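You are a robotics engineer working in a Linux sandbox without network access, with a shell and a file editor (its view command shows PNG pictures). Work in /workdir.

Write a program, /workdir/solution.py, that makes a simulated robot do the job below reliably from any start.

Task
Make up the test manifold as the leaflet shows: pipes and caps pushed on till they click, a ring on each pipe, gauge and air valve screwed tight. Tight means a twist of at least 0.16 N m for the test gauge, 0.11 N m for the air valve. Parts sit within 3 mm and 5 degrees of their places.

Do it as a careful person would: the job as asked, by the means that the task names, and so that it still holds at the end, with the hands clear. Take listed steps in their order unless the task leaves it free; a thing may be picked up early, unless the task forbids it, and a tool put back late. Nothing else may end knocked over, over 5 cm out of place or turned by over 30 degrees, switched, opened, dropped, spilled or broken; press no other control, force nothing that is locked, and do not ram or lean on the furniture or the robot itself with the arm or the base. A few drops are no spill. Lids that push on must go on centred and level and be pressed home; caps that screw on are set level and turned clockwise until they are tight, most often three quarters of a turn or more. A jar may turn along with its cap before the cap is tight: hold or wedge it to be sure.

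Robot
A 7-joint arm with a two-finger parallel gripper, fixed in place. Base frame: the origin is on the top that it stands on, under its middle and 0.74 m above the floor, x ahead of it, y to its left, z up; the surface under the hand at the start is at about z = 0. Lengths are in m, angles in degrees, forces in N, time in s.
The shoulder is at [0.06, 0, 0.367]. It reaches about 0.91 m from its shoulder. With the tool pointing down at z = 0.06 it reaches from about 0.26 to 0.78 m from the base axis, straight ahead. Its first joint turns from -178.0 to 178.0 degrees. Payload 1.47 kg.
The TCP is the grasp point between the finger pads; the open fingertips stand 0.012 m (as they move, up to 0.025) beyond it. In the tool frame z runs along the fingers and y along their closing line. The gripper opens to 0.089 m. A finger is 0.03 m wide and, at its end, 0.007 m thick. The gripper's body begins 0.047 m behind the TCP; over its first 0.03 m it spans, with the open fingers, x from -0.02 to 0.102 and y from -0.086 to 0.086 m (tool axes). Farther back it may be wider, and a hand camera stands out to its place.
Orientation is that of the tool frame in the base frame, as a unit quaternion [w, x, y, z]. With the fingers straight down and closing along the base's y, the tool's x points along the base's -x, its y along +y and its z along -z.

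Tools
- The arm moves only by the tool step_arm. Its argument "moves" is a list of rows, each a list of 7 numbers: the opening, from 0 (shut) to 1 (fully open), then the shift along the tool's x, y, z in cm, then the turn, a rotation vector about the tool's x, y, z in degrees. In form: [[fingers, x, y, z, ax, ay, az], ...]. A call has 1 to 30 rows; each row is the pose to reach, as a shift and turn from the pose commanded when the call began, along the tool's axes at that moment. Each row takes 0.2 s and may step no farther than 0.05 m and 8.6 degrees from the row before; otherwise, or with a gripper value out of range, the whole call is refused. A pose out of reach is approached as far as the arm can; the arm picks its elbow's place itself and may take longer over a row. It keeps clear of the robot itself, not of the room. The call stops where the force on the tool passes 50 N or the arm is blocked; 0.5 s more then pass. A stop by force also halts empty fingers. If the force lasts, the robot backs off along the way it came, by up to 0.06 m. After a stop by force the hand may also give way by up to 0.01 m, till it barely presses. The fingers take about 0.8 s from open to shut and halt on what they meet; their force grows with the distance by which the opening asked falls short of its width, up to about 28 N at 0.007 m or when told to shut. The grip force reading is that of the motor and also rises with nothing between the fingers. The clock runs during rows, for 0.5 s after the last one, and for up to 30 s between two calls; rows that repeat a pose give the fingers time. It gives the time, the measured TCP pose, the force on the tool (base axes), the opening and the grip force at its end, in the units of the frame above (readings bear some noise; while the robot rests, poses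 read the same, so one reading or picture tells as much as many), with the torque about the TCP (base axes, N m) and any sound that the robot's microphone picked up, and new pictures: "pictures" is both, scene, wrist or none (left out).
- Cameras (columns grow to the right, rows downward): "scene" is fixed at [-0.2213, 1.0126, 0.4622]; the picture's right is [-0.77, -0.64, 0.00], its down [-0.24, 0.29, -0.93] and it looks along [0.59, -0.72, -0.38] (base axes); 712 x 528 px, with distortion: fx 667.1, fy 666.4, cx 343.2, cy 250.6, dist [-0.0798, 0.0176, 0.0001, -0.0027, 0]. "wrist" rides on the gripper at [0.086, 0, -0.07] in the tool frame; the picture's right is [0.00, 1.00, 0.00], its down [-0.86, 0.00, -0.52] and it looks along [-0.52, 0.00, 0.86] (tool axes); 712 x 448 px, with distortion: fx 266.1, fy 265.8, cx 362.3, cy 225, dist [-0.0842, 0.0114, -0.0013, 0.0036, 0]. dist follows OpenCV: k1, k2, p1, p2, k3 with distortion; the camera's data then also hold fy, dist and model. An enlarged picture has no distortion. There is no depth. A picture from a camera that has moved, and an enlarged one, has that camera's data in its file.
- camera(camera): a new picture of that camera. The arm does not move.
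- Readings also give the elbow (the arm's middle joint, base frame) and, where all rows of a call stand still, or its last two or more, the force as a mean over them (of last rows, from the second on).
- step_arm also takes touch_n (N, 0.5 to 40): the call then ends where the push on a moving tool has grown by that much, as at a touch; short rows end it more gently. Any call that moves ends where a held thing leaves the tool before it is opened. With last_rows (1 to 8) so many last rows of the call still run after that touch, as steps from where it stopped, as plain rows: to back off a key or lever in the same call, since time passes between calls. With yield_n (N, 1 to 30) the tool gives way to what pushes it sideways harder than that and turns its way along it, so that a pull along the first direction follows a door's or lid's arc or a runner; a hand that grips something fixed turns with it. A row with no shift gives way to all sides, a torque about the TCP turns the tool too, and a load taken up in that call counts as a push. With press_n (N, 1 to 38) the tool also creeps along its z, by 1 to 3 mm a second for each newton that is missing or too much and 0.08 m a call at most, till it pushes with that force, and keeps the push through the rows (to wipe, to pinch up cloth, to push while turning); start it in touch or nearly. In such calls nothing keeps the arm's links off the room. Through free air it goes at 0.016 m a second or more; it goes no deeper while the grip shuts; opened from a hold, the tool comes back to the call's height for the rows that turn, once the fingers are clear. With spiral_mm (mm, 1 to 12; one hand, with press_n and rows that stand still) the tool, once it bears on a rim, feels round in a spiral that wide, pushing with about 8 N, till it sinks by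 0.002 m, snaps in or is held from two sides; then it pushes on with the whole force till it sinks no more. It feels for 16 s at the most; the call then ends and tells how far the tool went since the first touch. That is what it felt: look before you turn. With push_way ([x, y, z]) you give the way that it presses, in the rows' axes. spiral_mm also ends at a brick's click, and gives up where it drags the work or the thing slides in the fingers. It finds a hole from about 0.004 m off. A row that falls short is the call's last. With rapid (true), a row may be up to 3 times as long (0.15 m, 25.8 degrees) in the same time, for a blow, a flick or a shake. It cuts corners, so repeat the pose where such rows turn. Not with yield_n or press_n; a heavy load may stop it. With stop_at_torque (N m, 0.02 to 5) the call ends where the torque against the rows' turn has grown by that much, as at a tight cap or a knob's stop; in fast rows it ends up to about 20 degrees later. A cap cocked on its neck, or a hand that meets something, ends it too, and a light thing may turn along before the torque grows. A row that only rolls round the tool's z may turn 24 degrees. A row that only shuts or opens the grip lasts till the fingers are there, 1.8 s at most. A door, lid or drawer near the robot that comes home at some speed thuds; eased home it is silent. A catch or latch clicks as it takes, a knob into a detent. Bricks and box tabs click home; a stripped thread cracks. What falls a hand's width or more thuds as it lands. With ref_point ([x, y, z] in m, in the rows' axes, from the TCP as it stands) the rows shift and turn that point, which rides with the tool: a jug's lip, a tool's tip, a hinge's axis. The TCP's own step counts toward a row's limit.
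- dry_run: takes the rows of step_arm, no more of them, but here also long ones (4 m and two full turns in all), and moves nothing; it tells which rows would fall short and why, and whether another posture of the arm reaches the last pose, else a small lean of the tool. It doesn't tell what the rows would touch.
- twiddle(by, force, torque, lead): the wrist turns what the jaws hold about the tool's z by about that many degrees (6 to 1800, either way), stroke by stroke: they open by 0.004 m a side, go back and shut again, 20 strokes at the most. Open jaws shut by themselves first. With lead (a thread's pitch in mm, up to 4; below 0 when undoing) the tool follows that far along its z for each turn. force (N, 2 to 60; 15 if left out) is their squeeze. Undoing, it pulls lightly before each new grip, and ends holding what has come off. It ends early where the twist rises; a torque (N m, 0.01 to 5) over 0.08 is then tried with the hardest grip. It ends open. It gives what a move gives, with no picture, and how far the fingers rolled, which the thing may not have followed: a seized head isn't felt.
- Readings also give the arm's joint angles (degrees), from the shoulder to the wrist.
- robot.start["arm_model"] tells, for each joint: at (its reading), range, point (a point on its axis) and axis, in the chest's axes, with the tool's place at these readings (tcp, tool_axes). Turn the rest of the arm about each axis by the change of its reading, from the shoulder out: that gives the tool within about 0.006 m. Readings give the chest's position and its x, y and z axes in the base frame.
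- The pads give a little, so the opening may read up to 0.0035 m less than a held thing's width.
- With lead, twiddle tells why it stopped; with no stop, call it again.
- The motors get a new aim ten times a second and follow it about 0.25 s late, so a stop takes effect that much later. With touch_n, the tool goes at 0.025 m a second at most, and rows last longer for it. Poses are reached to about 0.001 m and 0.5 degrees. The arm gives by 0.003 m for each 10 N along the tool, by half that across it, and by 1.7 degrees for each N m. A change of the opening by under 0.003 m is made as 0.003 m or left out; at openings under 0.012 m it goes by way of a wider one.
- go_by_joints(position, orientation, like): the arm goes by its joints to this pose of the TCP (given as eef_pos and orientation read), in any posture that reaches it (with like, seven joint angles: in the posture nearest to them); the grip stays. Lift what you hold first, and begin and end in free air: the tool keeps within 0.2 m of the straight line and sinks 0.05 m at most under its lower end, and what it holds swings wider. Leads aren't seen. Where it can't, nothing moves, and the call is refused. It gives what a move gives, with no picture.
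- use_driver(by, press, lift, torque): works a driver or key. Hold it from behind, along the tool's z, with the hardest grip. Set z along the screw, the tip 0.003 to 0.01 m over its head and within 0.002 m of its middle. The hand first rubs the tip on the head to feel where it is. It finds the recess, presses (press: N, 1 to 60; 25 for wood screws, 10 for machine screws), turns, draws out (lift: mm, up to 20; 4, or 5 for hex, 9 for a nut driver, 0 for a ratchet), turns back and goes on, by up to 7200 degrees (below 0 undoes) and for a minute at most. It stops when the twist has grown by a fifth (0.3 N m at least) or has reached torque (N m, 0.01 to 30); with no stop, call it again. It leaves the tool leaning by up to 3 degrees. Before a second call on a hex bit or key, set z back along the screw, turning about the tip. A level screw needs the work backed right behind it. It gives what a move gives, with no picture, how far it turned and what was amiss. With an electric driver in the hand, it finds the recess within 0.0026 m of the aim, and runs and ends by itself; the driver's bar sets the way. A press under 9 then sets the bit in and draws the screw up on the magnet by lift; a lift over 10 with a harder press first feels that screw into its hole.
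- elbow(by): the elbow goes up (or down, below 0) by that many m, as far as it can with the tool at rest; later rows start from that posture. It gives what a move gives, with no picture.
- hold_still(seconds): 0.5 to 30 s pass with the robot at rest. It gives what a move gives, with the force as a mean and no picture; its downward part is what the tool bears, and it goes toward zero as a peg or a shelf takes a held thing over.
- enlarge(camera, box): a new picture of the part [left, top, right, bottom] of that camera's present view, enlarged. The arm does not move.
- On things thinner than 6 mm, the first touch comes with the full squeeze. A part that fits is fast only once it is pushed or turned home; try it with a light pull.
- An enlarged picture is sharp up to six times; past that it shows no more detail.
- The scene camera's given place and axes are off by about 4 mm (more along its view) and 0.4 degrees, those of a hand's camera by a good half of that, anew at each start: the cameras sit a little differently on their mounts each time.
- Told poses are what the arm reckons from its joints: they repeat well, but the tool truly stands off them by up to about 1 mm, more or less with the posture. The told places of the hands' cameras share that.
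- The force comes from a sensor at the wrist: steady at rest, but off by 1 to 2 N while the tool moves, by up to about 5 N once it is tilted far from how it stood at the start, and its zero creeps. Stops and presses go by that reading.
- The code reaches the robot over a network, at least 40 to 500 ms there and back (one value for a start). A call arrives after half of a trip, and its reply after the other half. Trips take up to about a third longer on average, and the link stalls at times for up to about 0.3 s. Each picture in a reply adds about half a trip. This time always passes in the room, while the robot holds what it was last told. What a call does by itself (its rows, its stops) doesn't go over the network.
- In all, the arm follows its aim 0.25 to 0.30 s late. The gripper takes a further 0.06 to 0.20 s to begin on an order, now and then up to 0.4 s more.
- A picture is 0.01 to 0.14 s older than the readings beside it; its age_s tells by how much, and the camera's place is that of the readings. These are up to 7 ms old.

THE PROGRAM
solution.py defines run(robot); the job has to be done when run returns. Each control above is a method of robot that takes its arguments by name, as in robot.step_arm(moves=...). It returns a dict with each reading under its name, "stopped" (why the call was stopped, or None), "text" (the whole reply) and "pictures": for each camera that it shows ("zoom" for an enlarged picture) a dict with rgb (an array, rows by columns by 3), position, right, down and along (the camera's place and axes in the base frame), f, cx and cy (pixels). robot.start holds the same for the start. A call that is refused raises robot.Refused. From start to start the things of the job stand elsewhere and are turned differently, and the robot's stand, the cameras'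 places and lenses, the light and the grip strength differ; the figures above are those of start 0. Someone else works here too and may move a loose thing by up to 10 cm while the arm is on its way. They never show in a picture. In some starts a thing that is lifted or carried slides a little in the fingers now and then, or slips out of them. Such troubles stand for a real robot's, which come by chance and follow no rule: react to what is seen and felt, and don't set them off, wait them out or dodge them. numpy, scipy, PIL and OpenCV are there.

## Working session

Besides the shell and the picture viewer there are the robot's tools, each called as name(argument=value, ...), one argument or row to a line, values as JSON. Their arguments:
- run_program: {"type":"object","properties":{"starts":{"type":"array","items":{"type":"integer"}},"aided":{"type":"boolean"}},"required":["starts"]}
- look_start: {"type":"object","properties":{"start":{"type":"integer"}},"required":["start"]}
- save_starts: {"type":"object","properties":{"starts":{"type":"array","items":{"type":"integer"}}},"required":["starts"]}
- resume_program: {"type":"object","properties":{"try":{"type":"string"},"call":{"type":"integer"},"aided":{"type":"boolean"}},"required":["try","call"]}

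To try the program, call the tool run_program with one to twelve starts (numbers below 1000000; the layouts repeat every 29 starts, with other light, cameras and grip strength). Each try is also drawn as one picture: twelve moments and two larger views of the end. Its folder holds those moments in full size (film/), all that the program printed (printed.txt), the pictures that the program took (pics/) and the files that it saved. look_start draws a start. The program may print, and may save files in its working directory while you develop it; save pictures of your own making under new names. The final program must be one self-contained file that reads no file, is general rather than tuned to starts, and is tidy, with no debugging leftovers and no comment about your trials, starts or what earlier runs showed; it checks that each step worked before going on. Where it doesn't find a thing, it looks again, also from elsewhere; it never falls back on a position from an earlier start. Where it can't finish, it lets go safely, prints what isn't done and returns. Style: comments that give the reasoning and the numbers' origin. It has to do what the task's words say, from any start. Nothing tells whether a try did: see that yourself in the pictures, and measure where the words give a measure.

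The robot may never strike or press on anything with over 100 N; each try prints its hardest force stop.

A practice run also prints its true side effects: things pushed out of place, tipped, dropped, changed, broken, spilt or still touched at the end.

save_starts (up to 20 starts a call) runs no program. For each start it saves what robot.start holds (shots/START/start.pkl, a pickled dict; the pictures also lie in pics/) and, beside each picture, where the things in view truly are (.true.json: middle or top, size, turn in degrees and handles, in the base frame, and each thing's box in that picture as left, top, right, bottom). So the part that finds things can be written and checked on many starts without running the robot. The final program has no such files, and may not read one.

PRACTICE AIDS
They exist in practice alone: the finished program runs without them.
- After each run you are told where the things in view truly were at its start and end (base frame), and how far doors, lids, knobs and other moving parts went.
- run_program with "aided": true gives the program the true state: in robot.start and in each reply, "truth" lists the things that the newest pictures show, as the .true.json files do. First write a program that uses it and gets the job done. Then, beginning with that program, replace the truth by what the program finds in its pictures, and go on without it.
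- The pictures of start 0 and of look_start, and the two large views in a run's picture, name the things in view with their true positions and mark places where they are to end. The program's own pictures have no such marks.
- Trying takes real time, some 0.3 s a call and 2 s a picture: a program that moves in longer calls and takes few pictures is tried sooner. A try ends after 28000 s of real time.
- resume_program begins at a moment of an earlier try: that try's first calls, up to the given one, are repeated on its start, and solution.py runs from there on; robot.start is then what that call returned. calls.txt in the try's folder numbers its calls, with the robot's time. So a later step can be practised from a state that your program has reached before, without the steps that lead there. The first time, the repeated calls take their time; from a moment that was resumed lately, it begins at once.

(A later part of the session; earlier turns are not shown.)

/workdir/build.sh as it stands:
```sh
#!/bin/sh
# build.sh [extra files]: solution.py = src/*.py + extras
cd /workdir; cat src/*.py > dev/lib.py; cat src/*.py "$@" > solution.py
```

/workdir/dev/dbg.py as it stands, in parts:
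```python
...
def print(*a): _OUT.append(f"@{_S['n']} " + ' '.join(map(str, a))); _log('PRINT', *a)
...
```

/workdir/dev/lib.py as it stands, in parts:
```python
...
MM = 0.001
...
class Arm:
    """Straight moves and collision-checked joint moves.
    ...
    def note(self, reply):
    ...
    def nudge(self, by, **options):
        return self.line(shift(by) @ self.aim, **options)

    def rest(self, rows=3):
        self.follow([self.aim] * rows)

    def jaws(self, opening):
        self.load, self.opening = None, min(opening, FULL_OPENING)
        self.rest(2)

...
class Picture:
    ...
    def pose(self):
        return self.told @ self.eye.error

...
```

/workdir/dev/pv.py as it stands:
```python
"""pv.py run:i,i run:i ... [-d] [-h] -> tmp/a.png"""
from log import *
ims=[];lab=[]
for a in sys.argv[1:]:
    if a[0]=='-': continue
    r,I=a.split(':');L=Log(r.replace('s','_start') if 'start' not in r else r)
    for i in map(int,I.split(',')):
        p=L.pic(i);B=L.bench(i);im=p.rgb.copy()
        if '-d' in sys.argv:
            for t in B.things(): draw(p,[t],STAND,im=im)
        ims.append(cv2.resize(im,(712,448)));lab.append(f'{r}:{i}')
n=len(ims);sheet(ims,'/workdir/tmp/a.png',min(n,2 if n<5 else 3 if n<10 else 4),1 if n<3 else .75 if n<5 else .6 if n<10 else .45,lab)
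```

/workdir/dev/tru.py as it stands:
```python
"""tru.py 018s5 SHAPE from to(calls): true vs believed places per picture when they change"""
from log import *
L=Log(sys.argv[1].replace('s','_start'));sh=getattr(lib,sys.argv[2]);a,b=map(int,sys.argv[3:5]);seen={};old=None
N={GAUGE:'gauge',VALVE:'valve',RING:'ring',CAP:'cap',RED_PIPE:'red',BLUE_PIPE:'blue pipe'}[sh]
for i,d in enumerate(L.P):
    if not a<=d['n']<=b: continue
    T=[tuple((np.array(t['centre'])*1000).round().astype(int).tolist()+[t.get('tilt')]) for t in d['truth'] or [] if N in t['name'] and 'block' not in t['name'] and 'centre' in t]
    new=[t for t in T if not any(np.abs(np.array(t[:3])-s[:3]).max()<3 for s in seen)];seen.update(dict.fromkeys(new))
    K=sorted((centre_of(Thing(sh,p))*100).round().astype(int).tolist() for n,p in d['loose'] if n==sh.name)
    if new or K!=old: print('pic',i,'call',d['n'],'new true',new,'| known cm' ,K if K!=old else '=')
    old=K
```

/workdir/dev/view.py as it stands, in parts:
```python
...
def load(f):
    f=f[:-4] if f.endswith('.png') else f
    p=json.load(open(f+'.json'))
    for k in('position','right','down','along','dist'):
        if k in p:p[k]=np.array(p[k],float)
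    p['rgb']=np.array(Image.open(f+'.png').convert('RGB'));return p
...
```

run_program(
  starts=[13,14,15,17],
  aided=true,
)

```text
start 13: the program ran to its end; ended at 1336 s after 714 calls; force stops 0; side effects: none; picture: runs/021_start13/film.png
truly, at the start (base frame, m): black crimp ring middle [0.106, 0.368, 0.004], turned -10.0 degrees; black crimp ring middle [0.24, 0.454, 0.004], turned 46.0 degrees; black crimp ring middle [0.23, 0.514, 0.004], turned 169.0 degrees; black crimp ring middle [0.489, 0.66, 0.004], turned -6.0 degrees; blue pipe stub middle [0.387, 0.535, 0.061], turned -74.0 degrees; blue pipe stub middle [0.458, 0.504, 0.061], turned -74.0 degrees; red pipe stub middle [0.4, 0.487, 0.061], turned -74.0 degrees; red pipe stub middle [0.444, 0.552, 0.061], turned -74.0 degrees; push-fit cap middle [0.238, 0.09, 0.014], turned -155.0 degrees; push-fit cap middle [0.27, 0.03, 0.014], turned 58.0 degrees; push-fit cap middle [0.23, 0.184, 0.014], turned 136.0 degrees; push-fit cap middle [0.259, -0.065, 0.014], turned 102.0 degrees; test gauge middle [0.32, -0.194, 0.012], turned -175.0 degrees; air valve middle [0.473, 0.184, 0.009], turned 42.0 degrees; gauge block middle [0.42, -0.01, 0.01], turned -90.0 degrees; manifold board middle [0.35, 0.27, 0.041], turned -90.0 degrees
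truly, at the end (base frame, m): black crimp ring middle [0.389, 0.156, 0.086], turned 160.0 degrees; black crimp ring middle [0.309, 0.2, 0.086], turned -162.0 degrees; black crimp ring middle [0.308, 0.29, 0.086], turned 57.0 degrees; black crimp ring middle [0.389, 0.245, 0.086], turned -118.0 degrees; blue pipe stub middle [0.309, 0.29, 0.125], turned 90.0 degrees; blue pipe stub middle [0.309, 0.2, 0.125], turned -9.0 degrees; red pipe stub middle [0.389, 0.246, 0.125], turned 90.0 degrees; red pipe stub middle [0.389, 0.156, 0.125], turned 102.0 degrees; push-fit cap middle [0.389, 0.156, 0.159], turned 115.0 degrees; push-fit cap middle [0.309, 0.29, 0.159], turned -36.0 degrees; push-fit cap middle [0.309, 0.2, 0.159], turned 47.0 degrees; push-fit cap middle [0.389, 0.246, 0.159], turned 17.0 degrees; test gauge middle [0.388, 0.336, 0.097], turned -90.0 degrees; air valve middle [0.308, 0.38, 0.083], turned 80.0 degrees; manifold board middle [0.349, 0.27, 0.041], turned -90.0 degrees; leaflet middle [0.624, 0.312, 0.133], turned -93.0 degrees
@362 blue pipe: the part slipped out of the fingers
@604 cap: a joint move was refused: it found no way there; nothing moved
@658 cap: there is no clear way for the arm
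@709 The manifold is made up.
calls 709 pics 120 robot 1336s cpu 143s real 1367s

start 14: the program ran to its end; ended at 1686 s after 722 calls; force stops 0; side effects: none; picture: runs/021_start14/film.png
truly, at the start (base frame, m): black crimp ring middle [0.264, 0.192, 0.004], turned 132.0 degrees; black crimp ring middle [0.352, 0.133, 0.004], turned -77.0 degrees; black crimp ring middle [0.537, -0.138, 0.004], turned -66.0 degrees; black crimp ring middle [0.365, 0.058, 0.004], turned 135.0 degrees; blue pipe stub middle [0.512, 0.123, 0.061], turned -115.0 degrees; blue pipe stub middle [0.545, 0.052, 0.061], turned -115.0 degrees; red pipe stub middle [0.491, 0.078, 0.061], turned -115.0 degrees; red pipe stub middle [0.566, 0.098, 0.061], turned -115.0 degrees; push-fit cap middle [0.431, -0.248, 0.014], turned -144.0 degrees; push-fit cap middle [0.209, -0.121, 0.014], turned -158.0 degrees; push-fit cap middle [0.085, -0.152, 0.014], turned 71.0 degrees; push-fit cap middle [0.178, -0.24, 0.014], turned -49.0 degrees; test gauge middle [0.275, 0.006, 0.012], turned -68.0 degrees; air valve middle [0.364, -0.339, 0.009], turned -109.0 degrees; leaflet middle [0.588, -0.313, 0.133], turned -134.0 degrees; manifold board middle [0.368, -0.127, 0.041], turned -135.0 degrees
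truly, at the end (base frame, m): black crimp ring middle [0.381, -0.173, 0.086], turned 77.0 degrees; black crimp ring middle [0.293, -0.148, 0.086], turned -14.0 degrees; black crimp ring middle [0.318, -0.236, 0.086], turned -12.0 degrees; black crimp ring middle [0.356, -0.084, 0.086], turned 89.0 degrees; blue pipe stub middle [0.356, -0.084, 0.125], turned 60.0 degrees; blue pipe stub middle [0.293, -0.148, 0.125], turned -150.0 degrees; red pipe stub middle [0.381, -0.172, 0.125], turned 45.0 degrees; red pipe stub middle [0.318, -0.236, 0.125], turned 45.0 degrees; push-fit cap middle [0.381, -0.172, 0.159], turned 79.0 degrees; push-fit cap middle [0.293, -0.148, 0.159], turned 82.0 degrees; push-fit cap middle [0.356, -0.084, 0.159], turned -64.0 degrees; push-fit cap middle [0.318, -0.236, 0.159], turned -167.0 degrees; test gauge middle [0.445, -0.109, 0.097], turned -137.0 degrees; air valve middle [0.42, -0.02, 0.083], turned 21.0 degrees; manifold board middle [0.371, -0.126, 0.041], turned -135.0 degrees; leaflet middle [0.588, -0.313, 0.133], turned -134.0 degrees
@89 test gauge: the test gauge does not sit right
@209 air valve: the fingers did not close on the air valve
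@537 cap: a joint move was refused: it found no way there; nothing moved
@591 cap: a joint move was refused: it found no way there; nothing moved
@712 The manifold is made up.
calls 712 pics 129 robot 1685s cpu 214s real 1605s

start 15: the program ran to its end; ended at 1402 s after 710 calls; force stops 0; side effects: none; picture: runs/021_start15/film.png
truly, at the start (base frame, m): black crimp ring middle [0.426, 0.449, 0.004], turned 138.0 degrees; black crimp ring middle [0.226, 0.391, 0.004], turned 25.0 degrees; black crimp ring middle [0.372, 0.457, 0.004], turned -78.0 degrees; black crimp ring middle [0.459, 0.329, 0.004], turned 152.0 degrees; blue pipe stub middle [0.33, 0.379, 0.061], turned -120.0 degrees; blue pipe stub middle [0.357, 0.306, 0.061], turned -120.0 degrees; red pipe stub middle [0.305, 0.336, 0.061], turned -120.0 degrees; red pipe stub middle [0.382, 0.349, 0.061], turned -120.0 degrees; push-fit cap middle [0.282, -0.217, 0.014], turned -1.0 degrees; push-fit cap middle [0.209, -0.198, 0.014], turned -38.0 degrees; push-fit cap middle [0.338, -0.201, 0.014], turned 52.0 degrees; push-fit cap middle [0.206, -0.25, 0.014], turned -73.0 degrees; test gauge middle [0.404, -0.351, 0.012], turned 92.0 degrees; air valve middle [0.524, -0.172, 0.009], turned -8.0 degrees; manifold board middle [0.35, 0.07, 0.041], turned -90.0 degrees; peg block middle [0.343, 0.343, 0.017], turned -120.0 degrees
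truly, at the end (base frame, m): black crimp ring middle [0.305, 0.089, 0.086], turned 151.0 degrees; black crimp ring middle [0.388, -0.044, 0.086], turned -148.0 degrees; black crimp ring middle [0.386, 0.046, 0.086], turned 2.0 degrees; black crimp ring middle [0.307, -0.001, 0.086], turned 80.0 degrees; blue pipe stub middle [0.305, 0.089, 0.125], turned 167.0 degrees; blue pipe stub middle [0.307, -0.001, 0.125], turned -163.0 degrees; red pipe stub middle [0.386, 0.046, 0.125], turned 151.0 degrees; red pipe stub middle [0.388, -0.044, 0.125], turned 92.0 degrees; push-fit cap middle [0.307, -0.001, 0.159], turned 1.0 degrees; push-fit cap middle [0.305, 0.089, 0.16], turned 16.0 degrees; push-fit cap middle [0.388, -0.044, 0.159], turned 19.0 degrees; push-fit cap middle [0.386, 0.046, 0.159], turned -161.0 degrees; test gauge middle [0.384, 0.136, 0.097], turned -90.0 degrees; air valve middle [0.303, 0.179, 0.083], turned -171.0 degrees; manifold board middle [0.346, 0.07, 0.041], turned -89.0 degrees; leaflet middle [0.623, 0.119, 0.133], turned -84.0 degrees
@127 air valve: the part slipped out of the fingers
@467 ring: the ring does not go on
@710 The manifold is made up.
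calls 710 pics 120 robot 1402s cpu 240s real 1523s

start 17: the program ran to its end; ended at 1298 s after 615 calls; force stops 0; side effects: none; picture: runs/021_start17/film.png
truly, at the start (base frame, m): black crimp ring middle [0.362, 0.343, 0.004], turned -178.0 degrees; black crimp ring middle [0.308, 0.051, 0.004], turned 169.0 degrees; black crimp ring middle [0.35, -0.238, 0.004], turned 131.0 degrees; black crimp ring middle [0.378, -0.074, 0.004], turned 42.0 degrees; blue pipe stub middle [0.327, 0.127, 0.061], turned -42.0 degrees; blue pipe stub middle [0.405, 0.139, 0.061], turned -42.0 degrees; red pipe stub middle [0.365, 0.094, 0.061], turned -42.0 degrees; red pipe stub middle [0.367, 0.172, 0.061], turned -42.0 degrees; push-fit cap middle [0.6, -0.375, 0.014], turned -157.0 degrees; push-fit cap middle [0.389, -0.21, 0.014], turned 176.0 degrees; push-fit cap middle [0.552, 0.128, 0.014], turned -58.0 degrees; push-fit cap middle [0.664, -0.234, 0.014], turned 158.0 degrees; test gauge middle [0.553, -0.325, 0.012], turned 142.0 degrees; air valve middle [0.738, -0.093, 0.009], turned 26.0 degrees; manifold board middle [0.552, -0.057, 0.041], turned -45.0 degrees; peg block middle [0.366, 0.133, 0.017], turned -42.0 degrees
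truly, at the end (base frame, m): black crimp ring middle [0.507, -0.071, 0.086], turned -14.0 degrees; black crimp ring middle [0.571, -0.134, 0.086], turned -13.0 degrees; black crimp ring middle [0.596, -0.046, 0.086], turned 121.0 degrees; black crimp ring middle [0.66, -0.11, 0.086], turned 125.0 degrees; blue pipe stub middle [0.507, -0.071, 0.125], turned 135.0 degrees; blue pipe stub middle [0.571, -0.134, 0.125], turned 135.0 degrees; red pipe stub middle [0.596, -0.046, 0.125], turned 135.0 degrees; red pipe stub middle [0.659, -0.11, 0.125], turned 135.0 degrees; push-fit cap middle [0.507, -0.071, 0.159], turned 158.0 degrees; push-fit cap middle [0.571, -0.134, 0.159], turned 131.0 degrees; push-fit cap middle [0.596, -0.046, 0.159], turned -103.0 degrees; push-fit cap middle [0.659, -0.11, 0.159], turned 113.0 degrees; test gauge middle [0.532, 0.018, 0.097], turned -45.0 degrees; air valve middle [0.444, -0.007, 0.083], turned 169.0 degrees; manifold board middle [0.55, -0.057, 0.041], turned -45.0 degrees; gauge block middle [0.799, -0.205, 0.01], turned -45.0 degrees
@48 test gauge: the part slipped out of the fingers
@429 ring: the ring does not sit right
@614 The manifold is made up.
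calls 614 pics 101 robot 1297s cpu 209s real 1404s
```

```bash
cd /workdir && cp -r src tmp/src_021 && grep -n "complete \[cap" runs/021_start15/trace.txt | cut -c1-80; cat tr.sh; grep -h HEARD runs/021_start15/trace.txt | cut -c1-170
```

```text
1031: 553 1127.8 > complete [cap (25, 40)]
1125: 604 1213.6 > complete [cap (115, 40)]
1189: 634 1262.5 > complete [cap (-20, -40)]
1277: 684 1346.7 > complete [cap (70, -40)]
#!/bin/sh
# tr.sh run from to [width]
awk -v a=$2 -v b=$3 '$1>=a && $1<=b' $(ls -d runs/*$1 | tail -1)/trace.txt | grep -v "check_board\|update\|= loose\|grade <manif\|> set_on\|> fetch\|> pick\|> plan\|> confirm\|< confirm\|> line_up\|> inspect" | sed 's/  */ /g; s/ cpu[0-9]*//; s/stopped in row//' | cut -d' ' -f2,4- | cut -c1-${4:-130}
 267  583.3    . 5r [ 0.09  0.2  -0.  ]  [390.3  45.9 151.7] F [-3.4 -1.  18.6] Tz 0.01 w 15.5  HEARD snap 
 316  666.8     . 5r [ 0.   0.2 -0. ]  [391.4 -42.8 190.9] F [-9.3  1.1 28.5] Tz -0.03 w 0.0  HEARD snap 
 363  752.7     . 5r [ 0.   0.2 -0. ]  [308.   91.2 190.9] F [-10.   -2.7  35.8] Tz -0.03 w 0.0  HEARD snap 
 390  808.9    . 5r [ 0.09  0.2  -0.  ]  [308.1  -1.7 153.1] F [-2.3  0.6 14. ] Tz 0.03 w 15.5  HEARD snap 
 599 1206.9     . 5r [ 0.   0.2 -0. ]  [385.8  46.9 196.1] F [-5.6 -1.2 24. ] Tz 0.01 w 0.0  HEARD snap 
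 627 1253.0    . 5r [ 0.19  0.2  -0.  ]  [391.1 -44.7 171. ] F [-3.9 -1.2 17.6] Tz 0.07 w 24.4  HEARD snap 
 659 1306.3   . 2r [ 0.41 -0.    0.  ]  [305.3  95.  171.9] F [ 1.1 -0.8 -0.1] Tz 0.04 w 36.3  HEARD snap 
 703 1392.0    . 5r [ 0.19  0.2  -0.  ]  [309.    1.3 172.3] F [-2.5 -2.4 13.9] Tz 0.0 w 23.9  HEARD snap 
```

```bash
cd /workdir && ./tr.sh 021_start15 644 684 150
```

```text
644 . 2r [ 0.19 -0. 0. ] [ 213.7 -196.5 30.1] F [ 0.5 -1. 0. ] Tz 0.06 w 24.4 
645 . 7r [ 0.19 -6.76 0. ] [ 213. -196.9 100.2] F [ 1.2 -0.5 -0.5] Tz 0.06 w 24.4 
645 > insert [cap (-20, -40)]
646 . J[-43 -17 3 129 22 70 92] [ 405.3 -187. 371.1] F [ 0.6 -0.7 -0.2] Tz 0.06 w 24.4 
647 . J[-10 -39 23 167 38 54 73] [304.9 95.3 222. ] F [ 0.9 -0.4 -0.5] Tz 0.04 w 24.4 
648 . 2r [ 0.19 -0. -0.02] [305.2 95.2 221.9] F [ 1. -0.2 -0.3] Tz 0.05 w 24.4 
648 > sight_in [cap (-20, -40)] P[12.5 -0.1 27.8]z[-0.26 0. -0.97]x-149
649 . pic 110 [232, 160, 491, 323]
649 < sight_in (P[308. 91.3 192. ]z[-0. -0. 1.]x61 [308. 90.9 167.1])
649 INHAND cap true-prior [-0.4 -1.4 -0.3] true-fit [-3. -2.3 -0.5] tilt 1 fit 0 pic 110
650 . 2r [ 0.19 -0. 0.24] [305.2 95.2 222. ] F [ 0.9 -0.5 -0.2] Tz 0.05 w 24.4 
650 < line_up P[305.3 94.9 197. ]z[-0.01 0.26 -0.97]x-89
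650 > slip_over [cap (-20, -40)] P[305.3 94.9 197. ]z[-0.01 0.26 -0.97]x-89 4
650 > sink [cap (-20, -40)] P[305.3 94.9 197. ]z[-0.01 0.26 -0.97]x-89
651 . 30r [ 0.19 4.58 -0. ] {'touch_n': 4} [306. 95.1 195.2] F [ 1. -0.7 -0.1] Tz 0.04 w 24.4 STOP  19: touch 
652 . 15r [0.19 2.14 0. ] {'touch_n': 4} [305.7 95.1 176.8] F [ 0.6 -1. 0.7] Tz 0.04 w 24.4 STOP  14: touch 
652 < sink 0.020
652 < slip_over True
652 < insert P[305.7 95.1 197. ]z[-0.01 0.26 -0.97]x-89
652 > push 0.172
653 . 5r [0.19 0.19 0. ] [306. 95. 176.6] F [-0.4 -0.4 5.6] Tz 0.02 w 24.4 
654 . 5r [0.19 0.19 0. ] [306. 95. 176.5] F [-2.2 0.7 11. ] Tz 0.01 w 24.4 
655 . 5r [0.19 0.2 0. ] [306.1 95.3 176.4] F [-1.9 -1.1 15.3] Tz 0.02 w 24.4 
656 . 5r [0.19 0.19 0. ] [306.2 95.4 176.3] F [-3.1 -1.2 18.2] Tz 0.01 w 24.4 
657 . 5r [0.19 0.19 0. ] [305.8 95.2 171.9] F [ 0.3 -1. 12.5] Tz 0.04 w 23.9 
658 . 3r [ 0.19 -0.49 0.16] [305.3 95.1 172.1] F [ 1.5 -0.1 0.4] Tz 0.05 w 23.9 
659 . 2r [ 0.41 -0. 0. ] [305.3 95. 171.9] F [ 1.1 -0.8 -0.1] Tz 0.04 w 36.3 HEARD snap 
660 . 7r [ 0.41 -5.99 0. ] [304.8 94.9 233.9] F [ 1.1 -1. 0.1] Tz 0.05 w 36.3 
660 > secure [cap (-20, -40)]
660 > look [305.6 90.4 169. ] 0.070 0.220 45 -159.801
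661 . J[ 18 -3 2 122 0 92 0] [348.9 106.7 310.7] F [ 1.4 -1. -0.1] Tz -0.12 w 36.3 
662 . 2r [ 0.41 -0. 0. ] [348.6 106.9 310.6] F [ 1.1 -0.9 -0.5] Tz -0.1 w 36.3 
663 . pic 111 [254, 52, 471, 189]
664 . pic 112 [197, 0, 559, 227]
664 grade <cap [304.7 90.5 147.8] tilt0.0 yaw-88.8> 0.91
664 < inspect <cap [-20.4 -40.1 147.8] tilt0.0 yaw0.0>
664 > press_home <cap [-20.4 -40.1 147.8] tilt0.0 yaw0.0>
665 . 2r [ 0. 0. -0.] [348.6 106.9 310.5] F [ 1.3 -0.9 -0.3] Tz -0.11 w 0.0 
666 . J[ 19 -37 1 164 1 52 140] [305. 90.8 239.2] F [ 0.9 -0.3 0.1] Tz 0.02 w 0.0 
667 . 2r [ 0. -0. -0.] [305.1 90.9 239.2] F [ 1. -0.4 -0.1] Tz 0.02 w 0.0 
668 . 5r [0. 3.4 0. ] {'touch_n': 4} [304.2 90.5 205.4] F [ 0.9 -0.4 -0. ] Tz 0.01 w 0.0 
669 . 7r [0. 0.9 0. ] {'touch_n': 4} [304.5 90.6 197.6] F [ 0.7 -1. 0.8] Tz 0.01 w 0.0 STOP  7: touch 
669 > push 0.179
670 . 5r [ 0. 0.2 -0. ] [304.4 90.6 197.6] F [-1.9 -2. 5.4] Tz 0.03 w 0.0 
671 . 5r [ 0. 0.2 -0. ] [304.5 90.6 197.5] F [-4.5 -3. 10.8] Tz 0.02 w 0.0 
672 . 5r [ 0. 0.2 -0. ] [304.5 90.6 197.5] F [-4.8 -2.6 14.8] Tz 0.03 w 0.0 
673 . 5r [ 0. 0.2 -0. ] [304.5 90.6 197.5] F [-5.2 -2.5 18.9] Tz 0.03 w 0.0 
674 . 5r [ 0. 0.2 -0. ] [304.5 90.6 197.5] F [-5.6 -2.3 22.9] Tz 0.01 w 0.0 
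675 . 5r [ 0. 0.2 -0. ] [304.4 90.6 197.5] F [-6.1 -2.1 27. ] Tz 0.0 w 0.0 
676 . 5r [ 0. 0.2 -0. ] [304.4 90.6 197.5] F [-6.5 -1.9 31. ] Tz -0.01 w 0.0 
677 . 5r [ 0. 0.2 -0. ] [304.4 90.7 197.4] F [-5.7 -5.2 34.9] Tz 0.01 w 0.0 
678 . 5r [ 0. 0.2 -0. ] [304.3 90.6 197.5] F [-5.8 -0.4 37.5] Tz -0.02 w 0.0 
679 . 5r [ 0. 0.2 -0. ] [304.3 90.7 197.4] F [-6.7 -4.9 42.8] Tz 0.01 w 0.0 
680 . 6r [ 0. -5. -0.] [296.3 87.8 227.3] F [ 0.5 -0.5 0. ] Tz 0.0 w 0.0 
680 > look [304.9 90.2 169. ] 0.070 0.220 45 -159.795
681 . J[ 22 -3 -2 122 0 93 0] [347.8 106.7 311.2] F [ 1.2 -1.2 0. ] Tz -0.12 w 0.0 
682 . 2r [ 0. -0. 0.] [347.8 106.8 311.3] F [ 1.1 -1.3 -0.1] Tz -0.13 w 0.0 
683 . pic 113 [255, 51, 473, 188]
684 . pic 114 [200, 0, 561, 227]
684 grade <cap [304.9 90.8 147.9] tilt0.0 yaw-88.8> 0.93
684 < inspect <cap [-20.4 -40.1 147.9] tilt0.0 yaw0.0>
684 < secure True
684 > complete [cap (70, -40)]
684 > look [ 282.9 -215.3 13.5] 0.080 0.250 20
```

```bash
cd /workdir && grep -n HEARD runs/018_start9/trace.txt | cut -c1-150 | tail -5; for f in runs/01[68]_*/trace.txt runs/021*/trace.txt; do grep -H HEARD $f | awk '{print}' | grep -v "5r\|4r\|6r" | cut -c1-190; done
```

```text
620: 369  896.9    . 5r [ 0.09  0.2  -0.  ]  [ 311.8 -300.5  152.5] F [-2.9  3.2 17.6] Tz 0.0 w 16.0  HEARD snap 
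1062: 589 1400.5     . 5r [ 0.   0.2 -0. ]  [ 390.2 -254.5  196.4] F [-4.8  2.8 27.1] Tz 0.01 w 0.0  HEARD snap 
1284: 698 1624.7    . 5r [0.19 0.2  0.  ]  [ 385.1 -348.4  172.2] F [-2.5  2.6 14.5] Tz -0.02 w 24.3  HEARD snap 
1343: 726 1680.0    . 5r [ 0.19  0.2  -0.  ]  [ 308.4 -210.9  172.6] F [-2.9  2.5 16.5] Tz 0.02 w 24.3  HEARD snap 
1405: 758 1744.8   . 2r [0.41 0.   0.  ]  [ 306.9 -301.3  168.2] F [ 0.5 -0.1  0.3] Tz 0.0 w 36.8  HEARD snap 
runs/016_start3/trace.txt: 206  447.5     . J[35 26  1 71 -1 80  1]  [556.7 362.6 398.5] F [-0.3 -0.6 -0.2] Tz 0.01 w 0.0 STOP the held thing left the tool HEARD thud 
runs/016_start7/trace.txt: 309  648.9    . J[ 59  -7  -2 135  -1  52 -65] OTHERPOSTURE  [287.6 345.  267.9] F [0.6 0.3 0.2] Tz 0.0 w 0.0 STOP the held thing left the tool HEARD thud 
runs/018_start10/trace.txt: 542 1048.4    . 2r [ 0.19  0.   -0.  ] {'press_n': 8, 'spiral_mm': 4} [309.7 252.9 176.3] F [-0.9 -0.8  6.9] Tz 0.01 w 24.4 STOP stopped in row 2: it sank and bea
runs/018_start11/trace.txt: 663 1366.9    . 2r [0.19 0.   0.  ] {'press_n': 8, 'spiral_mm': 4} [440.7 -97.6 176.5] F [1.6 0.4 6.3] Tz -0.1 w 24.5 STOP stopped in row 2: it sank and bears aga
runs/018_start9/trace.txt: 758 1744.8   . 2r [0.41 0.   0.  ]  [ 306.9 -301.3  168.2] F [ 0.5 -0.1  0.3] Tz 0.0 w 36.8  HEARD snap 
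runs/021_start13/trace.txt: 362  737.8    . J[ 40 -11   0 148   0  43 -61] OTHERPOSTURE  [335.5 232.6 217.9] F [ 0.2 -0.8 -0.7] Tz 0.02 w 8.4 STOP the held thing left the tool HEARD thud 
runs/021_start15/trace.txt: 659 1306.3   . 2r [ 0.41 -0.    0.  ]  [305.3  95.  171.9] F [ 1.1 -0.8 -0.1] Tz 0.04 w 36.3  HEARD snap 
```

```bash
cd /workdir && ./tr.sh 021_start15 592 600 120 | grep "^[0-9]* \. "; ./tr.sh 021_start15 621 628 120| grep "^[0-9]* \. "; python - <<'E'
import pickle
for r in ('021_start15','018_start9'):
    P=pickle.load(open(f'runs/{r}/log.pkl','rb'))
    for t in P[-1]['truth']:
        if 'cap' in t['name']: print(t)
E
ls runs/021_start15; grep -n "^65[5-9]\|^ *65[5-9]" runs/021_start15/calls.txt | cut -c1-250
```

```text
592 . 5r [ 0. 3.4 -0. ] {'touch_n': 4} [385.7 47.2 204.1] F [ 1. -0.8 -0.6] Tz 0.01 w 0.0 
593 . 7r [ 0. 0.9 -0. ] {'touch_n': 4} [386.1 47.1 197.6] F [ 1.1 -0.5 0.2] Tz 0.02 w 0.0 STOP  7: touch 
594 . 5r [ 0. 0.2 -0. ] [386.3 47.1 197.5] F [-1. -0.8 4.8] Tz 0.01 w 0.0 
595 . 5r [ 0. 0.2 -0. ] [386.3 47. 197.5] F [-1.8 -0.1 9. ] Tz 0.01 w 0.0 
596 . 5r [ 0. 0.2 -0. ] [386.3 47.2 197.4] F [-3.1 -2. 13.4] Tz 0.01 w 0.0 
597 . 5r [ 0. 0.2 -0. ] [386.5 47.2 197.3] F [-5.6 -2.5 18.6] Tz 0.01 w 0.0 
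598 . 5r [ 0. 0.2 -0. ] [386.4 47.2 197.2] F [-5.8 -1.8 22.2] Tz 0.0 w 0.0 
599 . 5r [ 0. 0.2 -0. ] [385.8 46.9 196.1] F [-5.6 -1.2 24. ] Tz 0.01 w 0.0 HEARD snap 
600 . 6r [ 0. -5. -0.] [382.5 46.6 235.3] F [ 1.1 -0.6 -0.3] Tz 0.01 w 0.0 
621 . 2r [ 0.19 0. -0. ] [390.3 -43.9 220.5] F [ 1. -0.3 -0.6] Tz 0.02 w 24.8 
622 . 30r [ 0.19 4.74 -0. ] {'touch_n': 4} [390.8 -44.3 174.2] F [ 0.7 -0.8 0.4] Tz 0.03 w 24.8 STOP  30: touch 
623 . 5r [ 0.19 0.2 -0. ] [391.2 -44.6 174.1] F [-1.8 -0.4 5.5] Tz 0.01 w 24.8 
624 . 5r [ 0.19 0.2 -0. ] [391.3 -44.5 174. ] F [-3.8 -1.6 11. ] Tz 0.02 w 24.8 
625 . 5r [ 0.19 0.2 -0. ] [391.5 -44.9 173. ] F [-2.9 -0.5 13.2] Tz 0.03 w 24.4 
626 . 5r [ 0.19 0.2 -0. ] [391.6 -45. 172.8] F [-3.8 1. 17.7] Tz 0.02 w 24.4 
627 . 5r [ 0.19 0.2 -0. ] [391.1 -44.7 171. ] F [-3.9 -1.2 17.6] Tz 0.07 w 24.4 HEARD snap 
628 . 3r [ 0.19 -0.68 -0.23] [391.1 -44.7 170.9] F [ 1. -0.9 0.2] Tz 0.0 w 24.4 
{'name': 'push-fit cap', 'centre': [0.307, -0.001, 0.159], 'size': [0.025, 0.025, 0.027], 'yaw': 1.0, 'tilt': 0, 'foot_top_z': [0.145, 0.172]}
{'name': 'push-fit cap', 'centre': [0.305, 0.089, 0.16], 'size': [0.025, 0.025, 0.027], 'yaw': 16.0, 'tilt': 0, 'foot_top_z': [0.146, 0.173]}
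{'name': 'push-fit cap', 'centre': [0.388, -0.044, 0.159], 'size': [0.025, 0.025, 0.027], 'yaw': 19.0, 'tilt': 0, 'foot_top_z': [0.145, 0.172]}
{'name': 'push-fit cap', 'centre': [0.386, 0.046, 0.159], 'size': [0.025, 0.025, 0.027], 'yaw': -161.0, 'tilt': 0, 'foot_top_z': [0.145, 0.172]}
{'name': 'push-fit cap', 'centre': [0.306, -0.301, 0.16], 'size': [0.025, 0.025, 0.027], 'yaw': -90.0, 'tilt': 0, 'foot_top_z': [0.146, 0.173]}
{'name': 'push-fit cap', 'centre': [0.308, -0.211, 0.159], 'size': [0.025, 0.025, 0.027], 'yaw': 137.0, 'tilt': 0, 'foot_top_z': [0.145, 0.172]}
{'name': 'push-fit cap', 'centre': [0.385, -0.348, 0.159], 'size': [0.025, 0.025, 0.027], 'yaw': 176.0, 'tilt': 0, 'foot_top_z': [0.145, 0.172]}
{'name': 'push-fit cap', 'centre': [0.387, -0.258, 0.159], 'size': [0.025, 0.025, 0.027], 'yaw': -5.0, 'tilt': 0, 'foot_top_z': [0.145, 0.172]}
calls.txt
film
film.png
log.pkl
pics
printed.txt
solution.py
trace.txt
655:655 1299.8 s step_arm
656:656 1301.5 s step_arm
657:657 1303.7 s step_arm
658:658 1304.9 s step_arm
659:659 1306.3 s step_arm
```

```bash
cd /workdir && cat > dev/e9.py <<'E'


def run(robot):
    np.set_printoptions(suppress=True, linewidth=200)
    arm = Arm.__new__(Arm); arm.robot = robot; arm.load = None; arm.clicked = False
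    arm.note(robot.start); arm.aim = arm.pose; arm.opening = arm.width
    def show(t):
        print(t, (arm.pose[:3, 3] * 1000).round(1), arm.force.round(1), round(arm.width * 1000, 1), 'SNAP' if arm.clicked else ''); arm.clicked = False
    def truth():
        r = robot.camera(camera='scene')
        print([(t['name'][:9], t['centre'], t['tilt']) for t in r['truth'] if np.hypot(t['centre'][0] - .305, t['centre'][1] - .089) < .02 or 'board' in t['name']])
    truth()
    arm.jaws(0.0165); arm.rest(); show('grip')
    for i in range(8):
        arm.nudge(MM * Z, speed=0.005, settle=2); show('pull')
    truth()
    print(' ' * 3000)
E
./build.sh dev/e9.py; ls runs | tail -5
```

```text
020_start16
021_start13
021_start14
021_start15
021_start17
```

resume_program(
  try="021_start15",
  call=659,
  aided=true,
)

```text
start 15: the program ran to its end; ended at 1322 s after 12 calls; force stops 0; side effects: header cap2 is still touched; picture: runs/022_start15/film.png
truly, at the start (base frame, m): black crimp ring middle [0.426, 0.449, 0.004], turned 138.0 degrees; black crimp ring middle [0.226, 0.391, 0.004], turned 25.0 degrees; black crimp ring middle [0.372, 0.457, 0.004], turned -78.0 degrees; black crimp ring middle [0.459, 0.329, 0.004], turned 152.0 degrees; blue pipe stub middle [0.33, 0.379, 0.061], turned -120.0 degrees; blue pipe stub middle [0.357, 0.306, 0.061], turned -120.0 degrees; red pipe stub middle [0.305, 0.336, 0.061], turned -120.0 degrees; red pipe stub middle [0.382, 0.349, 0.061], turned -120.0 degrees; push-fit cap middle [0.282, -0.217, 0.014], turned -1.0 degrees; push-fit cap middle [0.209, -0.198, 0.014], turned -38.0 degrees; push-fit cap middle [0.338, -0.201, 0.014], turned 52.0 degrees; push-fit cap middle [0.206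, -0.25, 0.014], turned -73.0 degrees; test gauge middle [0.404, -0.351, 0.012], turned 92.0 degrees; air valve middle [0.524, -0.172, 0.009], turned -8.0 degrees; manifold board middle [0.35, 0.07, 0.041], turned -90.0 degrees; peg block middle [0.343, 0.343, 0.017], turned -120.0 degrees
truly, at the end (base frame, m): black crimp ring middle [0.302, 0.09, 0.089], turned 152.0 degrees; black crimp ring middle [0.386, -0.043, 0.087], turned -147.0 degrees; black crimp ring middle [0.383, 0.047, 0.087], turned 2.0 degrees; black crimp ring middle [0.305, 0.0, 0.089], turned 81.0 degrees; blue pipe stub middle [0.303, 0.09, 0.127], turned 167.0 degrees; blue pipe stub middle [0.306, 0.0, 0.127], turned -163.0 degrees; red pipe stub middle [0.384, 0.047, 0.125], turned 151.0 degrees; red pipe stub middle [0.387, -0.043, 0.125], turned 93.0 degrees; push-fit cap middle [0.282, -0.217, 0.014], turned -1.0 degrees; push-fit cap middle [0.304, 0.089, 0.162], turned 16.0 degrees; push-fit cap middle [0.385, 0.047, 0.16], turned -161.0 degrees; test gauge middle [0.381, 0.137, 0.098], turned -90.0 degrees; air valve middle [0.3, 0.18, 0.085], turned -171.0 degrees; manifold board middle [0.342, 0.071, 0.043], turned -88.0 degrees; peg block middle [0.344, 0.343, 0.017], turned -120.0 degrees; leaflet middle [0.623, 0.119, 0.133], turned -84.0 degrees
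```

```bash
cd /workdir && head -c 1500 runs/022_start15/printed.txt; grep -o '"size": *\[[^]]*\]' -m3 shots/0/pics/*scene*.true.json 2>/dev/null | head -3
```

```text
[('black cri', [0.305, 0.089, 0.086], 0), ('blue pipe', [0.305, 0.089, 0.125], 0), ('push-fit ', [0.305, 0.089, 0.16], 0), ('manifold ', [0.346, 0.07, 0.041], 0)]
grip [305.2  94.7 172. ] [ 1.  -1.1  0. ] 23.9 SNAP
pull [305.2  94.7 172. ] [ 2.3 -1.3 -3.3] 23.9 
pull [305.2  94.7 172. ] [ 3.4 -1.6 -6.9] 23.9 
pull [305.2  94.7 172. ] [  4.4  -2.  -10.4] 23.9 
pull [304.6  94.7 172. ] [  4.5  -1.7 -12.7] 23.9 
pull [304.1  95.  171.8] [  4.2  -2.2 -14.7] 23.9 
pull [303.8  95.3 172.8] [  1.8  -2.3 -16.3] 23.9 
pull [304.3  95.1 174.1] [  2.   -0.9 -17.3] 23.9 
pull [304.2  95.7 174.8] [  2.2  -1.6 -17.8] 23.9 
[('black cri', [0.302, 0.09, 0.089], 1), ('blue pipe', [0.303, 0.09, 0.127], 1), ('push-fit ', [0.304, 0.089, 0.162], 1), ('manifold ', [0.342, 0.071, 0.043], 1)]
                                                                                                                                                                                                                                                                                                                                                                                                                                                                                                                                                                                                                                                                                                                                                "size": [0.021, 0.021, 0.008]
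"size": [0.021, 0.021, 0.008]
"size": [0.021, 0.021, 0.008]
```

```bash
cd /workdir; ./tr.sh 021_start14 50 125 150 | cut -c1-150
```

```text
50 . J[ -41 -7 5 128 -129 -67 67] [410. -4.2 399.5] F [-0.2 0.1 -0.9] Tz -0.06 w 52.1 
51 . J[-39 -1 3 121 -89 -24 51] [ 606.2 -186.5 462.8] F [-0.6 0.3 -0.7] Tz -0.06 w 52.1 
51 REFUSED go_by_joints it found no way there; nothing moved
52 . J[-39 2 3 118 -66 -3 40] [ 612.2 -303.8 465.1] F [-0.8 0.8 -2.1] Tz -0.05 w 52.1 
53 . J[-40 4 3 114 -48 18 33] [ 568.4 -383.2 428.7] F [-0.4 0.1 -0.4] Tz 0.03 w 52.1 
54 . J[-42 10 5 107 -8 62 16] [ 463.6 -334.9 310.4] F [-0.4 0.1 -0.7] Tz 0.01 w 52.1 
55 . J[-39 16 2 100 32 105 -2] [ 450.6 -123.9 351.3] F [-0.2 -0.3 -0.6] Tz -0.06 w 52.1 
56 . J[-37 34 1 108 32 82 -14] [ 450.4 -124.2 151. ] F [-0.5 0.2 -0.8] Tz -0.06 w 52.1 
57 . 2r [ 0.5 -0.01 -0. ] [ 450.4 -124.3 151.4] F [-0.4 0. -0.8] Tz -0.06 w 52.1 
57 > sight_in [test gauge (-65, 40)] P[23.3 26. 47.2]z[-0.61 -0.5 -0.61]x112
58 . pic 13 [294, 114, 549, 275]
58 < sight_in (P[ 438. -110.1 94.2]z[0.06 0.05 1. ]x-142 [ 442.4 -111. 69.6])
58 INHAND test gauge true-prior [-1. -0.5 0.9] true-fit [ 0.6 -1.7 2. ] tilt 3 fit 4 pic 13
59 . 2r [ 0.5 -0.29 -3.18] [ 451.7 -127.7 151.6] F [-0.3 -0.1 -0.8] Tz -0.05 w 52.1 
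59 > sight_in [test gauge (-65, 40)] P[21.2 29.7 47.9]z[-0.58 -0.57 -0.58]x116
60 . pic 14 [305, 123, 551, 278]
60 < sight_in (P[ 442.7 -110.9 94.5]z[-0. 0. 1.]x-142 [ 442.6 -110.7 69.6])
60 INHAND test gauge true-prior [ 0.1 -1.1 1.7] true-fit [ 0.3 -1.2 1.6] tilt 1 fit 0 pic 14
61 . 2r [0.5 0.01 0.16] [ 451.6 -127.6 151.5] F [-0.2 0. -0.7] Tz -0.04 w 52.1 
61 < line_up P[ 451.7 -127.6 126.7]z[-0.11 0.8 -0.58]x-23
61 > start_thread [test gauge (-65, 40)] P[ 451.7 -127.6 126.7]z[-0.11 0.8 -0.58]x-23
62 . 2r [ 0.5 0. -0. ] [ 451.6 -127.6 151.5] F [-0.2 -0. -0.8] Tz -0.04 w 52.1 
62 > sink [test gauge (-65, 40)] P[ 451.7 -127.6 126.7]z[-0.11 0.8 -0.58]x-23
63 . 23r [ 0.5 2.04 -0. ] {'touch_n': 4} [ 451.4 -127.3 124.6] F [-0.5 0.2 0.3] Tz -0.03 w 52.1 STOP  19: touch 
64 . 6r [0.5 0.46 0. ] {'touch_n': 4} [ 451.3 -127.3 124.5] F [-0.7 0.3 0.3] Tz -0.04 w 52.1 STOP  3: touch 
64 < sink 0.002
65 . 2r [ 0.5 -0.36 0. ] [ 451.3 -127.2 130.6] F [-0.2 0. -0.8] Tz -0.04 w 52.1 
66 . 2r [ 0.5 -0.12 0.03] [ 452.7 -128.9 130.4] F [-0.3 0. -0.6] Tz -0.05 w 52.1 
66 > sink [test gauge (-65, 40)] P[ 451.7 -127.6 126.7]z[-0.11 0.8 -0.58]x-23
67 . 10r [ 0.5 0.81 -0. ] {'touch_n': 4} [ 452.7 -129.2 125.6] F [-0.7 0.1 0.5] Tz -0.05 w 52.1 STOP  6: touch 
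68 . 7r [ 0.5 0.51 -0. ] {'touch_n': 4} [ 452.6 -129.2 125.6] F [-0.7 0.1 0.5] Tz -0.05 w 52.1 STOP  3: touch 
68 < sink 0.001
69 . 2r [ 0.5 -0.29 -0. ] [ 452.6 -129.1 130.5] F [-0.3 0. -0.8] Tz -0.06 w 52.1 
70 . 2r [0.5 0.22 0.01] [ 450.6 -126.9 130.6] F [-0.5 0. -0.7] Tz -0.08 w 52.1 
70 > sink [test gauge (-65, 40)] P[ 451.7 -127.6 126.7]z[-0.11 0.8 -0.58]x-23
71 . 10r [ 0.5 0.81 -0. ] {'touch_n': 4} [ 450.7 -126.2 118.2] F [-0.6 0. -0.3] Tz -0.04 w 51.7 STOP  10: touch 
71 < sink 0.008
72 . 3r [ 0.5 -0.01 5.88] [ 448. -127.3 118.1] F [-1.4 0. 2.9] Tz 0.0 w 51.7 
72 > holds_fast
73 . 5r [ 0.5 -0.21 0.12] [ 447.9 -127.3 118.2] F [ 2.1 -0.9 -9. ] Tz -0.07 w 51.7 
74 . 3r [0.5 0.18 0. ] [ 448. -127.3 118.1] F [-0.8 -0.5 -0.8] Tz -0.07 w 51.7 
74 < holds_fast True
74 < start_thread True
74 < insert P[ 448. -127.3 126.7]z[ 0.03 0.81 -0.59]x-33
75 . 2r [ 0.5 -0. -0.05] [ 448. -127.3 118.1] F [-0.4 -0.1 0. ] Tz -0.07 w 51.7 
76 . 2r [ 0.72 -0. -0. ] [ 448. -127.3 118.1] F [-0.3 -0. 0.1] Tz -0.06 w 63.5 
77 . 6r [ 0.72 -2.82 -0. ] [ 447.7 -126.6 166.5] F [-0.4 -0.3 -0.2] Tz -0.07 w 63.5 
77 > secure [test gauge (-65, 40)]
77 > look [ 442.4 -109.8 102.4] 0.070 0.220 45 164.007
78 . J[-16 26 0 95 0 90 0] [ 486.1 -122.1 244.6] F [-0.6 -0.2 0.3] Tz -0.03 w 63.5 
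79 . 2r [ 0.72 -0. 0. ] [ 486.1 -121.9 244.2] F [-0.4 -0.4 0.3] Tz -0.03 w 63.5 
80 . pic 15 [257, 54, 470, 188]
81 . pic 16 [222, 0, 548, 205]
81 grade <test gauge [ 444.6 -108.9 57.3] tilt0.0 yaw32.1> 0.08
81 > look [ 442.4 -109.8 102.4] 0.070 0.220 45 264.007
82 . J[ 3 2 3 131 -34 64 -49] [454.6 -65.5 243.6] F [-0.6 -0.2 0.1] Tz 0.04 w 63.5 
83 . 2r [0.72 0. 0. ] [454.8 -65.7 243.6] F [-0.5 -0.3 0.2] Tz 0.03 w 63.5 
84 . pic 17 [256, 54, 469, 188]
85 . pic 18 [178, 0, 512, 210]
85 grade <test gauge [ 444.6 -107.9 59. ] tilt0.0 yaw80.6> 0.07
85 > look [ 442.4 -109.8 102.4] 0.070 0.220 45 64.007
86 . J[-19 2 -19 131 34 64 48] OTHERPOSTURE [ 430.2 -153.7 244.3] F [-0.2 -0.1 0.4] Tz -0.03 w 63.5 
87 . 2r [ 0.72 0. -0. ] [ 430.3 -153.5 244.2] F [-0.3 -0.2 0.2] Tz -0.04 w 63.5 
88 . pic 19 [256, 53, 470, 188]
89 . pic 20 [296, 0, 712, 262]
89 grade <test gauge [ 442.9 -108.8 68.3] tilt0.0 yaw-165.5> 0.24
89 < inspect None
89 < secure False
89 PRINT test gauge: the test gauge does not sit right
89 > regroup [test gauge (-65, 40)]
89 > clear_hand test gauge
90 . 2r [ 0.72 -0.85 0. ] [ 430. -153.3 254.3] F [-0.3 -0.1 0.2] Tz -0.04 w 63.5 
90 > refind_board
90 > look [ 369. -126.8 -0. ] 0.250 0.450
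91 . J[-21 -32 -1 140 0 69 0] [ 365. -124.6 368.4] F [-0.7 -0.1 0.2] Tz 0.0 w 63.5 
92 . 2r [ 0.72 -0. 0. ] [ 365.4 -124.5 368.7] F [-0.4 -0.2 0.3] Tz 0.0 w 63.5 
93 . pic 21 [155, 0, 573, 262]
93 > look [ 444.4 -108.7 102.4] 0.070 0.220 45 164.236
94 . J[-17 27 2 94 -1 91 1] [ 488.8 -120.3 244. ] F [-0.5 -0.4 0.4] Tz -0.03 w 63.5 
95 . 2r [ 0.72 -0. 0. ] [ 488.4 -120.5 244.2] F [-0.6 -0.4 0.4] Tz -0.04 w 63.5 
96 . pic 22 [256, 53, 469, 188]
97 . pic 23 [221, 0, 546, 204]
97 grade <test gauge [ 444.8 -108.8 57.5] tilt0.0 yaw-0.6> 0.09
97 > look [ 444.4 -108.7 102.4] 0.070 0.220 45 264.236
98 . J[ 4 2 1 131 -34 64 -49] [456.2 -64.3 243.9] F [-0.5 -0.2 0.2] Tz 0.04 w 63.5 
99 . 2r [0.72 0. 0. ] [456.2 -64.4 243.8] F [-0.4 -0.3 0.2] Tz 0.04 w 63.5 
100 . pic 24 [257, 55, 470, 188]
101 . pic 25 [176, 0, 511, 211]
101 grade <test gauge [ 444.7 -107.7 59. ] tilt0.0 yaw80.8> 0.06
101 > look [ 444.4 -108.7 102.4] 0.070 0.220 45 64.236
102 . J[-39 2 2 131 33 64 50] [ 433.1 -152.5 244.4] F [-0.4 -0.1 0.1] Tz -0.04 w 63.5 
103 . 2r [ 0.72 0. -0. ] [ 432.9 -152.5 244.3] F [-0.4 -0. 0.1] Tz -0.04 w 63.5 
104 . pic 26 [256, 54, 469, 188]
105 . pic 27 [297, 0, 712, 261]
105 grade <test gauge [ 443.4 -108.5 66.3] tilt0.0 yaw145.4> 0.24
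105 < inspect None
105 > look_round [ 430.3 -153.5 244.2] test gauge
105 > circle_round [ 430.3 -153.5 0. ] 0.130 0.310 22
105 > look [ 430.3 -153.5 0. ] 0.130 0.310 22 -134.739
106 . J[-26 3 12 130 -12 55 -44] [ 455.3 -133. 230. ] F [-0.5 -0.3 0.3] Tz 0.0 w 63.5 
107 . 2r [0.72 0.01 0.02] [ 455. -133.1 229.9] F [-0.5 -0.4 0.2] Tz 0.0 w 63.5 
108 . pic 28 [186, 0, 542, 224]
108 > look [ 430.3 -153.5 0. ] 0.130 0.310 22 -44.739
109 . J[-15 2 24 145 48 10 -37] [530. 52.5 208.8] F [-0.4 -0.1 0.2] Tz -0.02 w 63.5 
110 . J[ -2 2 35 160 111 -37 -32] OTHERPOSTURE [345.4 -41.8 185.8] F [-0.5 -0.2 0.2] Tz 0.04 w 63.5 
111 . 2r [0.72 0. 0. ] [345.5 -41.8 185.8] F [-0.6 -0.2 0.3] Tz 0.04 w 63.5 
112 . pic 29 [188, 33, 540, 254]
112 > look [ 430.3 -153.5 0. ] 0.130 0.310 22 45.261
113 . J[ -45 -3 -14 149 46 48 -132] [ 318.6 -238.8 185.5] F [-0.3 0. -0.1] Tz -0.04 w 63.5 
114 . 2r [ 0.72 -0. 0. ] [ 319. -238.6 185.3] F [-0.4 0. -0.2] Tz -0.04 w 63.5 
115 . pic 30 [188, 32, 540, 254]
115 > look [ 430.3 -153.5 0. ] 0.130 0.310 22 135.261
116 . J[-25 7 -2 123 6 60 22] [ 450.4 -178.4 230.8] F [-0.4 -0.1 0.1] Tz -0.02 w 63.5 
117 . 2r [ 0.72 -0. 0. ] [ 450.3 -178.5 230.9] F [-0.4 -0.2 0.1] Tz -0.02 w 63.5 
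118 . pic 31 [187, 0, 541, 223]
118 < circle_round list
118 < look_round None
118 < regroup None
118 > look [443. -91.6 97.9] 0.080 0.250 20
119 . J[-18 0 5 125 0 68 0] [449.8 -92.3 274. ] F [-0.3 -0.1 -0.1] Tz 0.0 w 63.5 
120 . 2r [ 0.72 0. -0. ] [449.9 -92.6 273.9] F [-0.3 -0. -0.1] Tz 0.0 w 63.5 
121 . pic 32 [230, 39, 495, 206]
121 < plan ((4.800 P[448.3 -86.4 128.2]z[ 0.11 -0.27 -0.96]x-37 G52 [ 0. 0. 1000.]) None)
122 . 2r [ 0.72 -0. -0. ] [449.9 -92.6 273.9] F [-0.4 -0.1 -0. ] Tz 0.0 w 63.5 
123 . J[ -9 -5 1 149 -29 31 55] [448.4 -86.6 198.3] F [-0.4 -0.1 0.1] Tz 0.02 w 63.5 
124 . 2r [0.72 0.01 0. ] [448.3 -86.6 198.2] F [-0.5 -0.1 0.1] Tz 0.02 w 63.5 
125 . pic 33 [283, 190, 426, 280]
125 grade <test gauge [ 443.1 -111.7 64.5] tilt31.0 yaw-135.3> 0.61
```

```bash
cd /workdir && export OMP_NUM_THREADS=1 OPENBLAS_NUM_THREADS=1 && python dev/pv.py 021s14:14,15,17,19 && python dev/tru.py 021s14 GAUGE 13 17 | cut -c1-200
```

```text
pic 3 call 15 new true [(275, 6, 12, 90)] | known cm []
```

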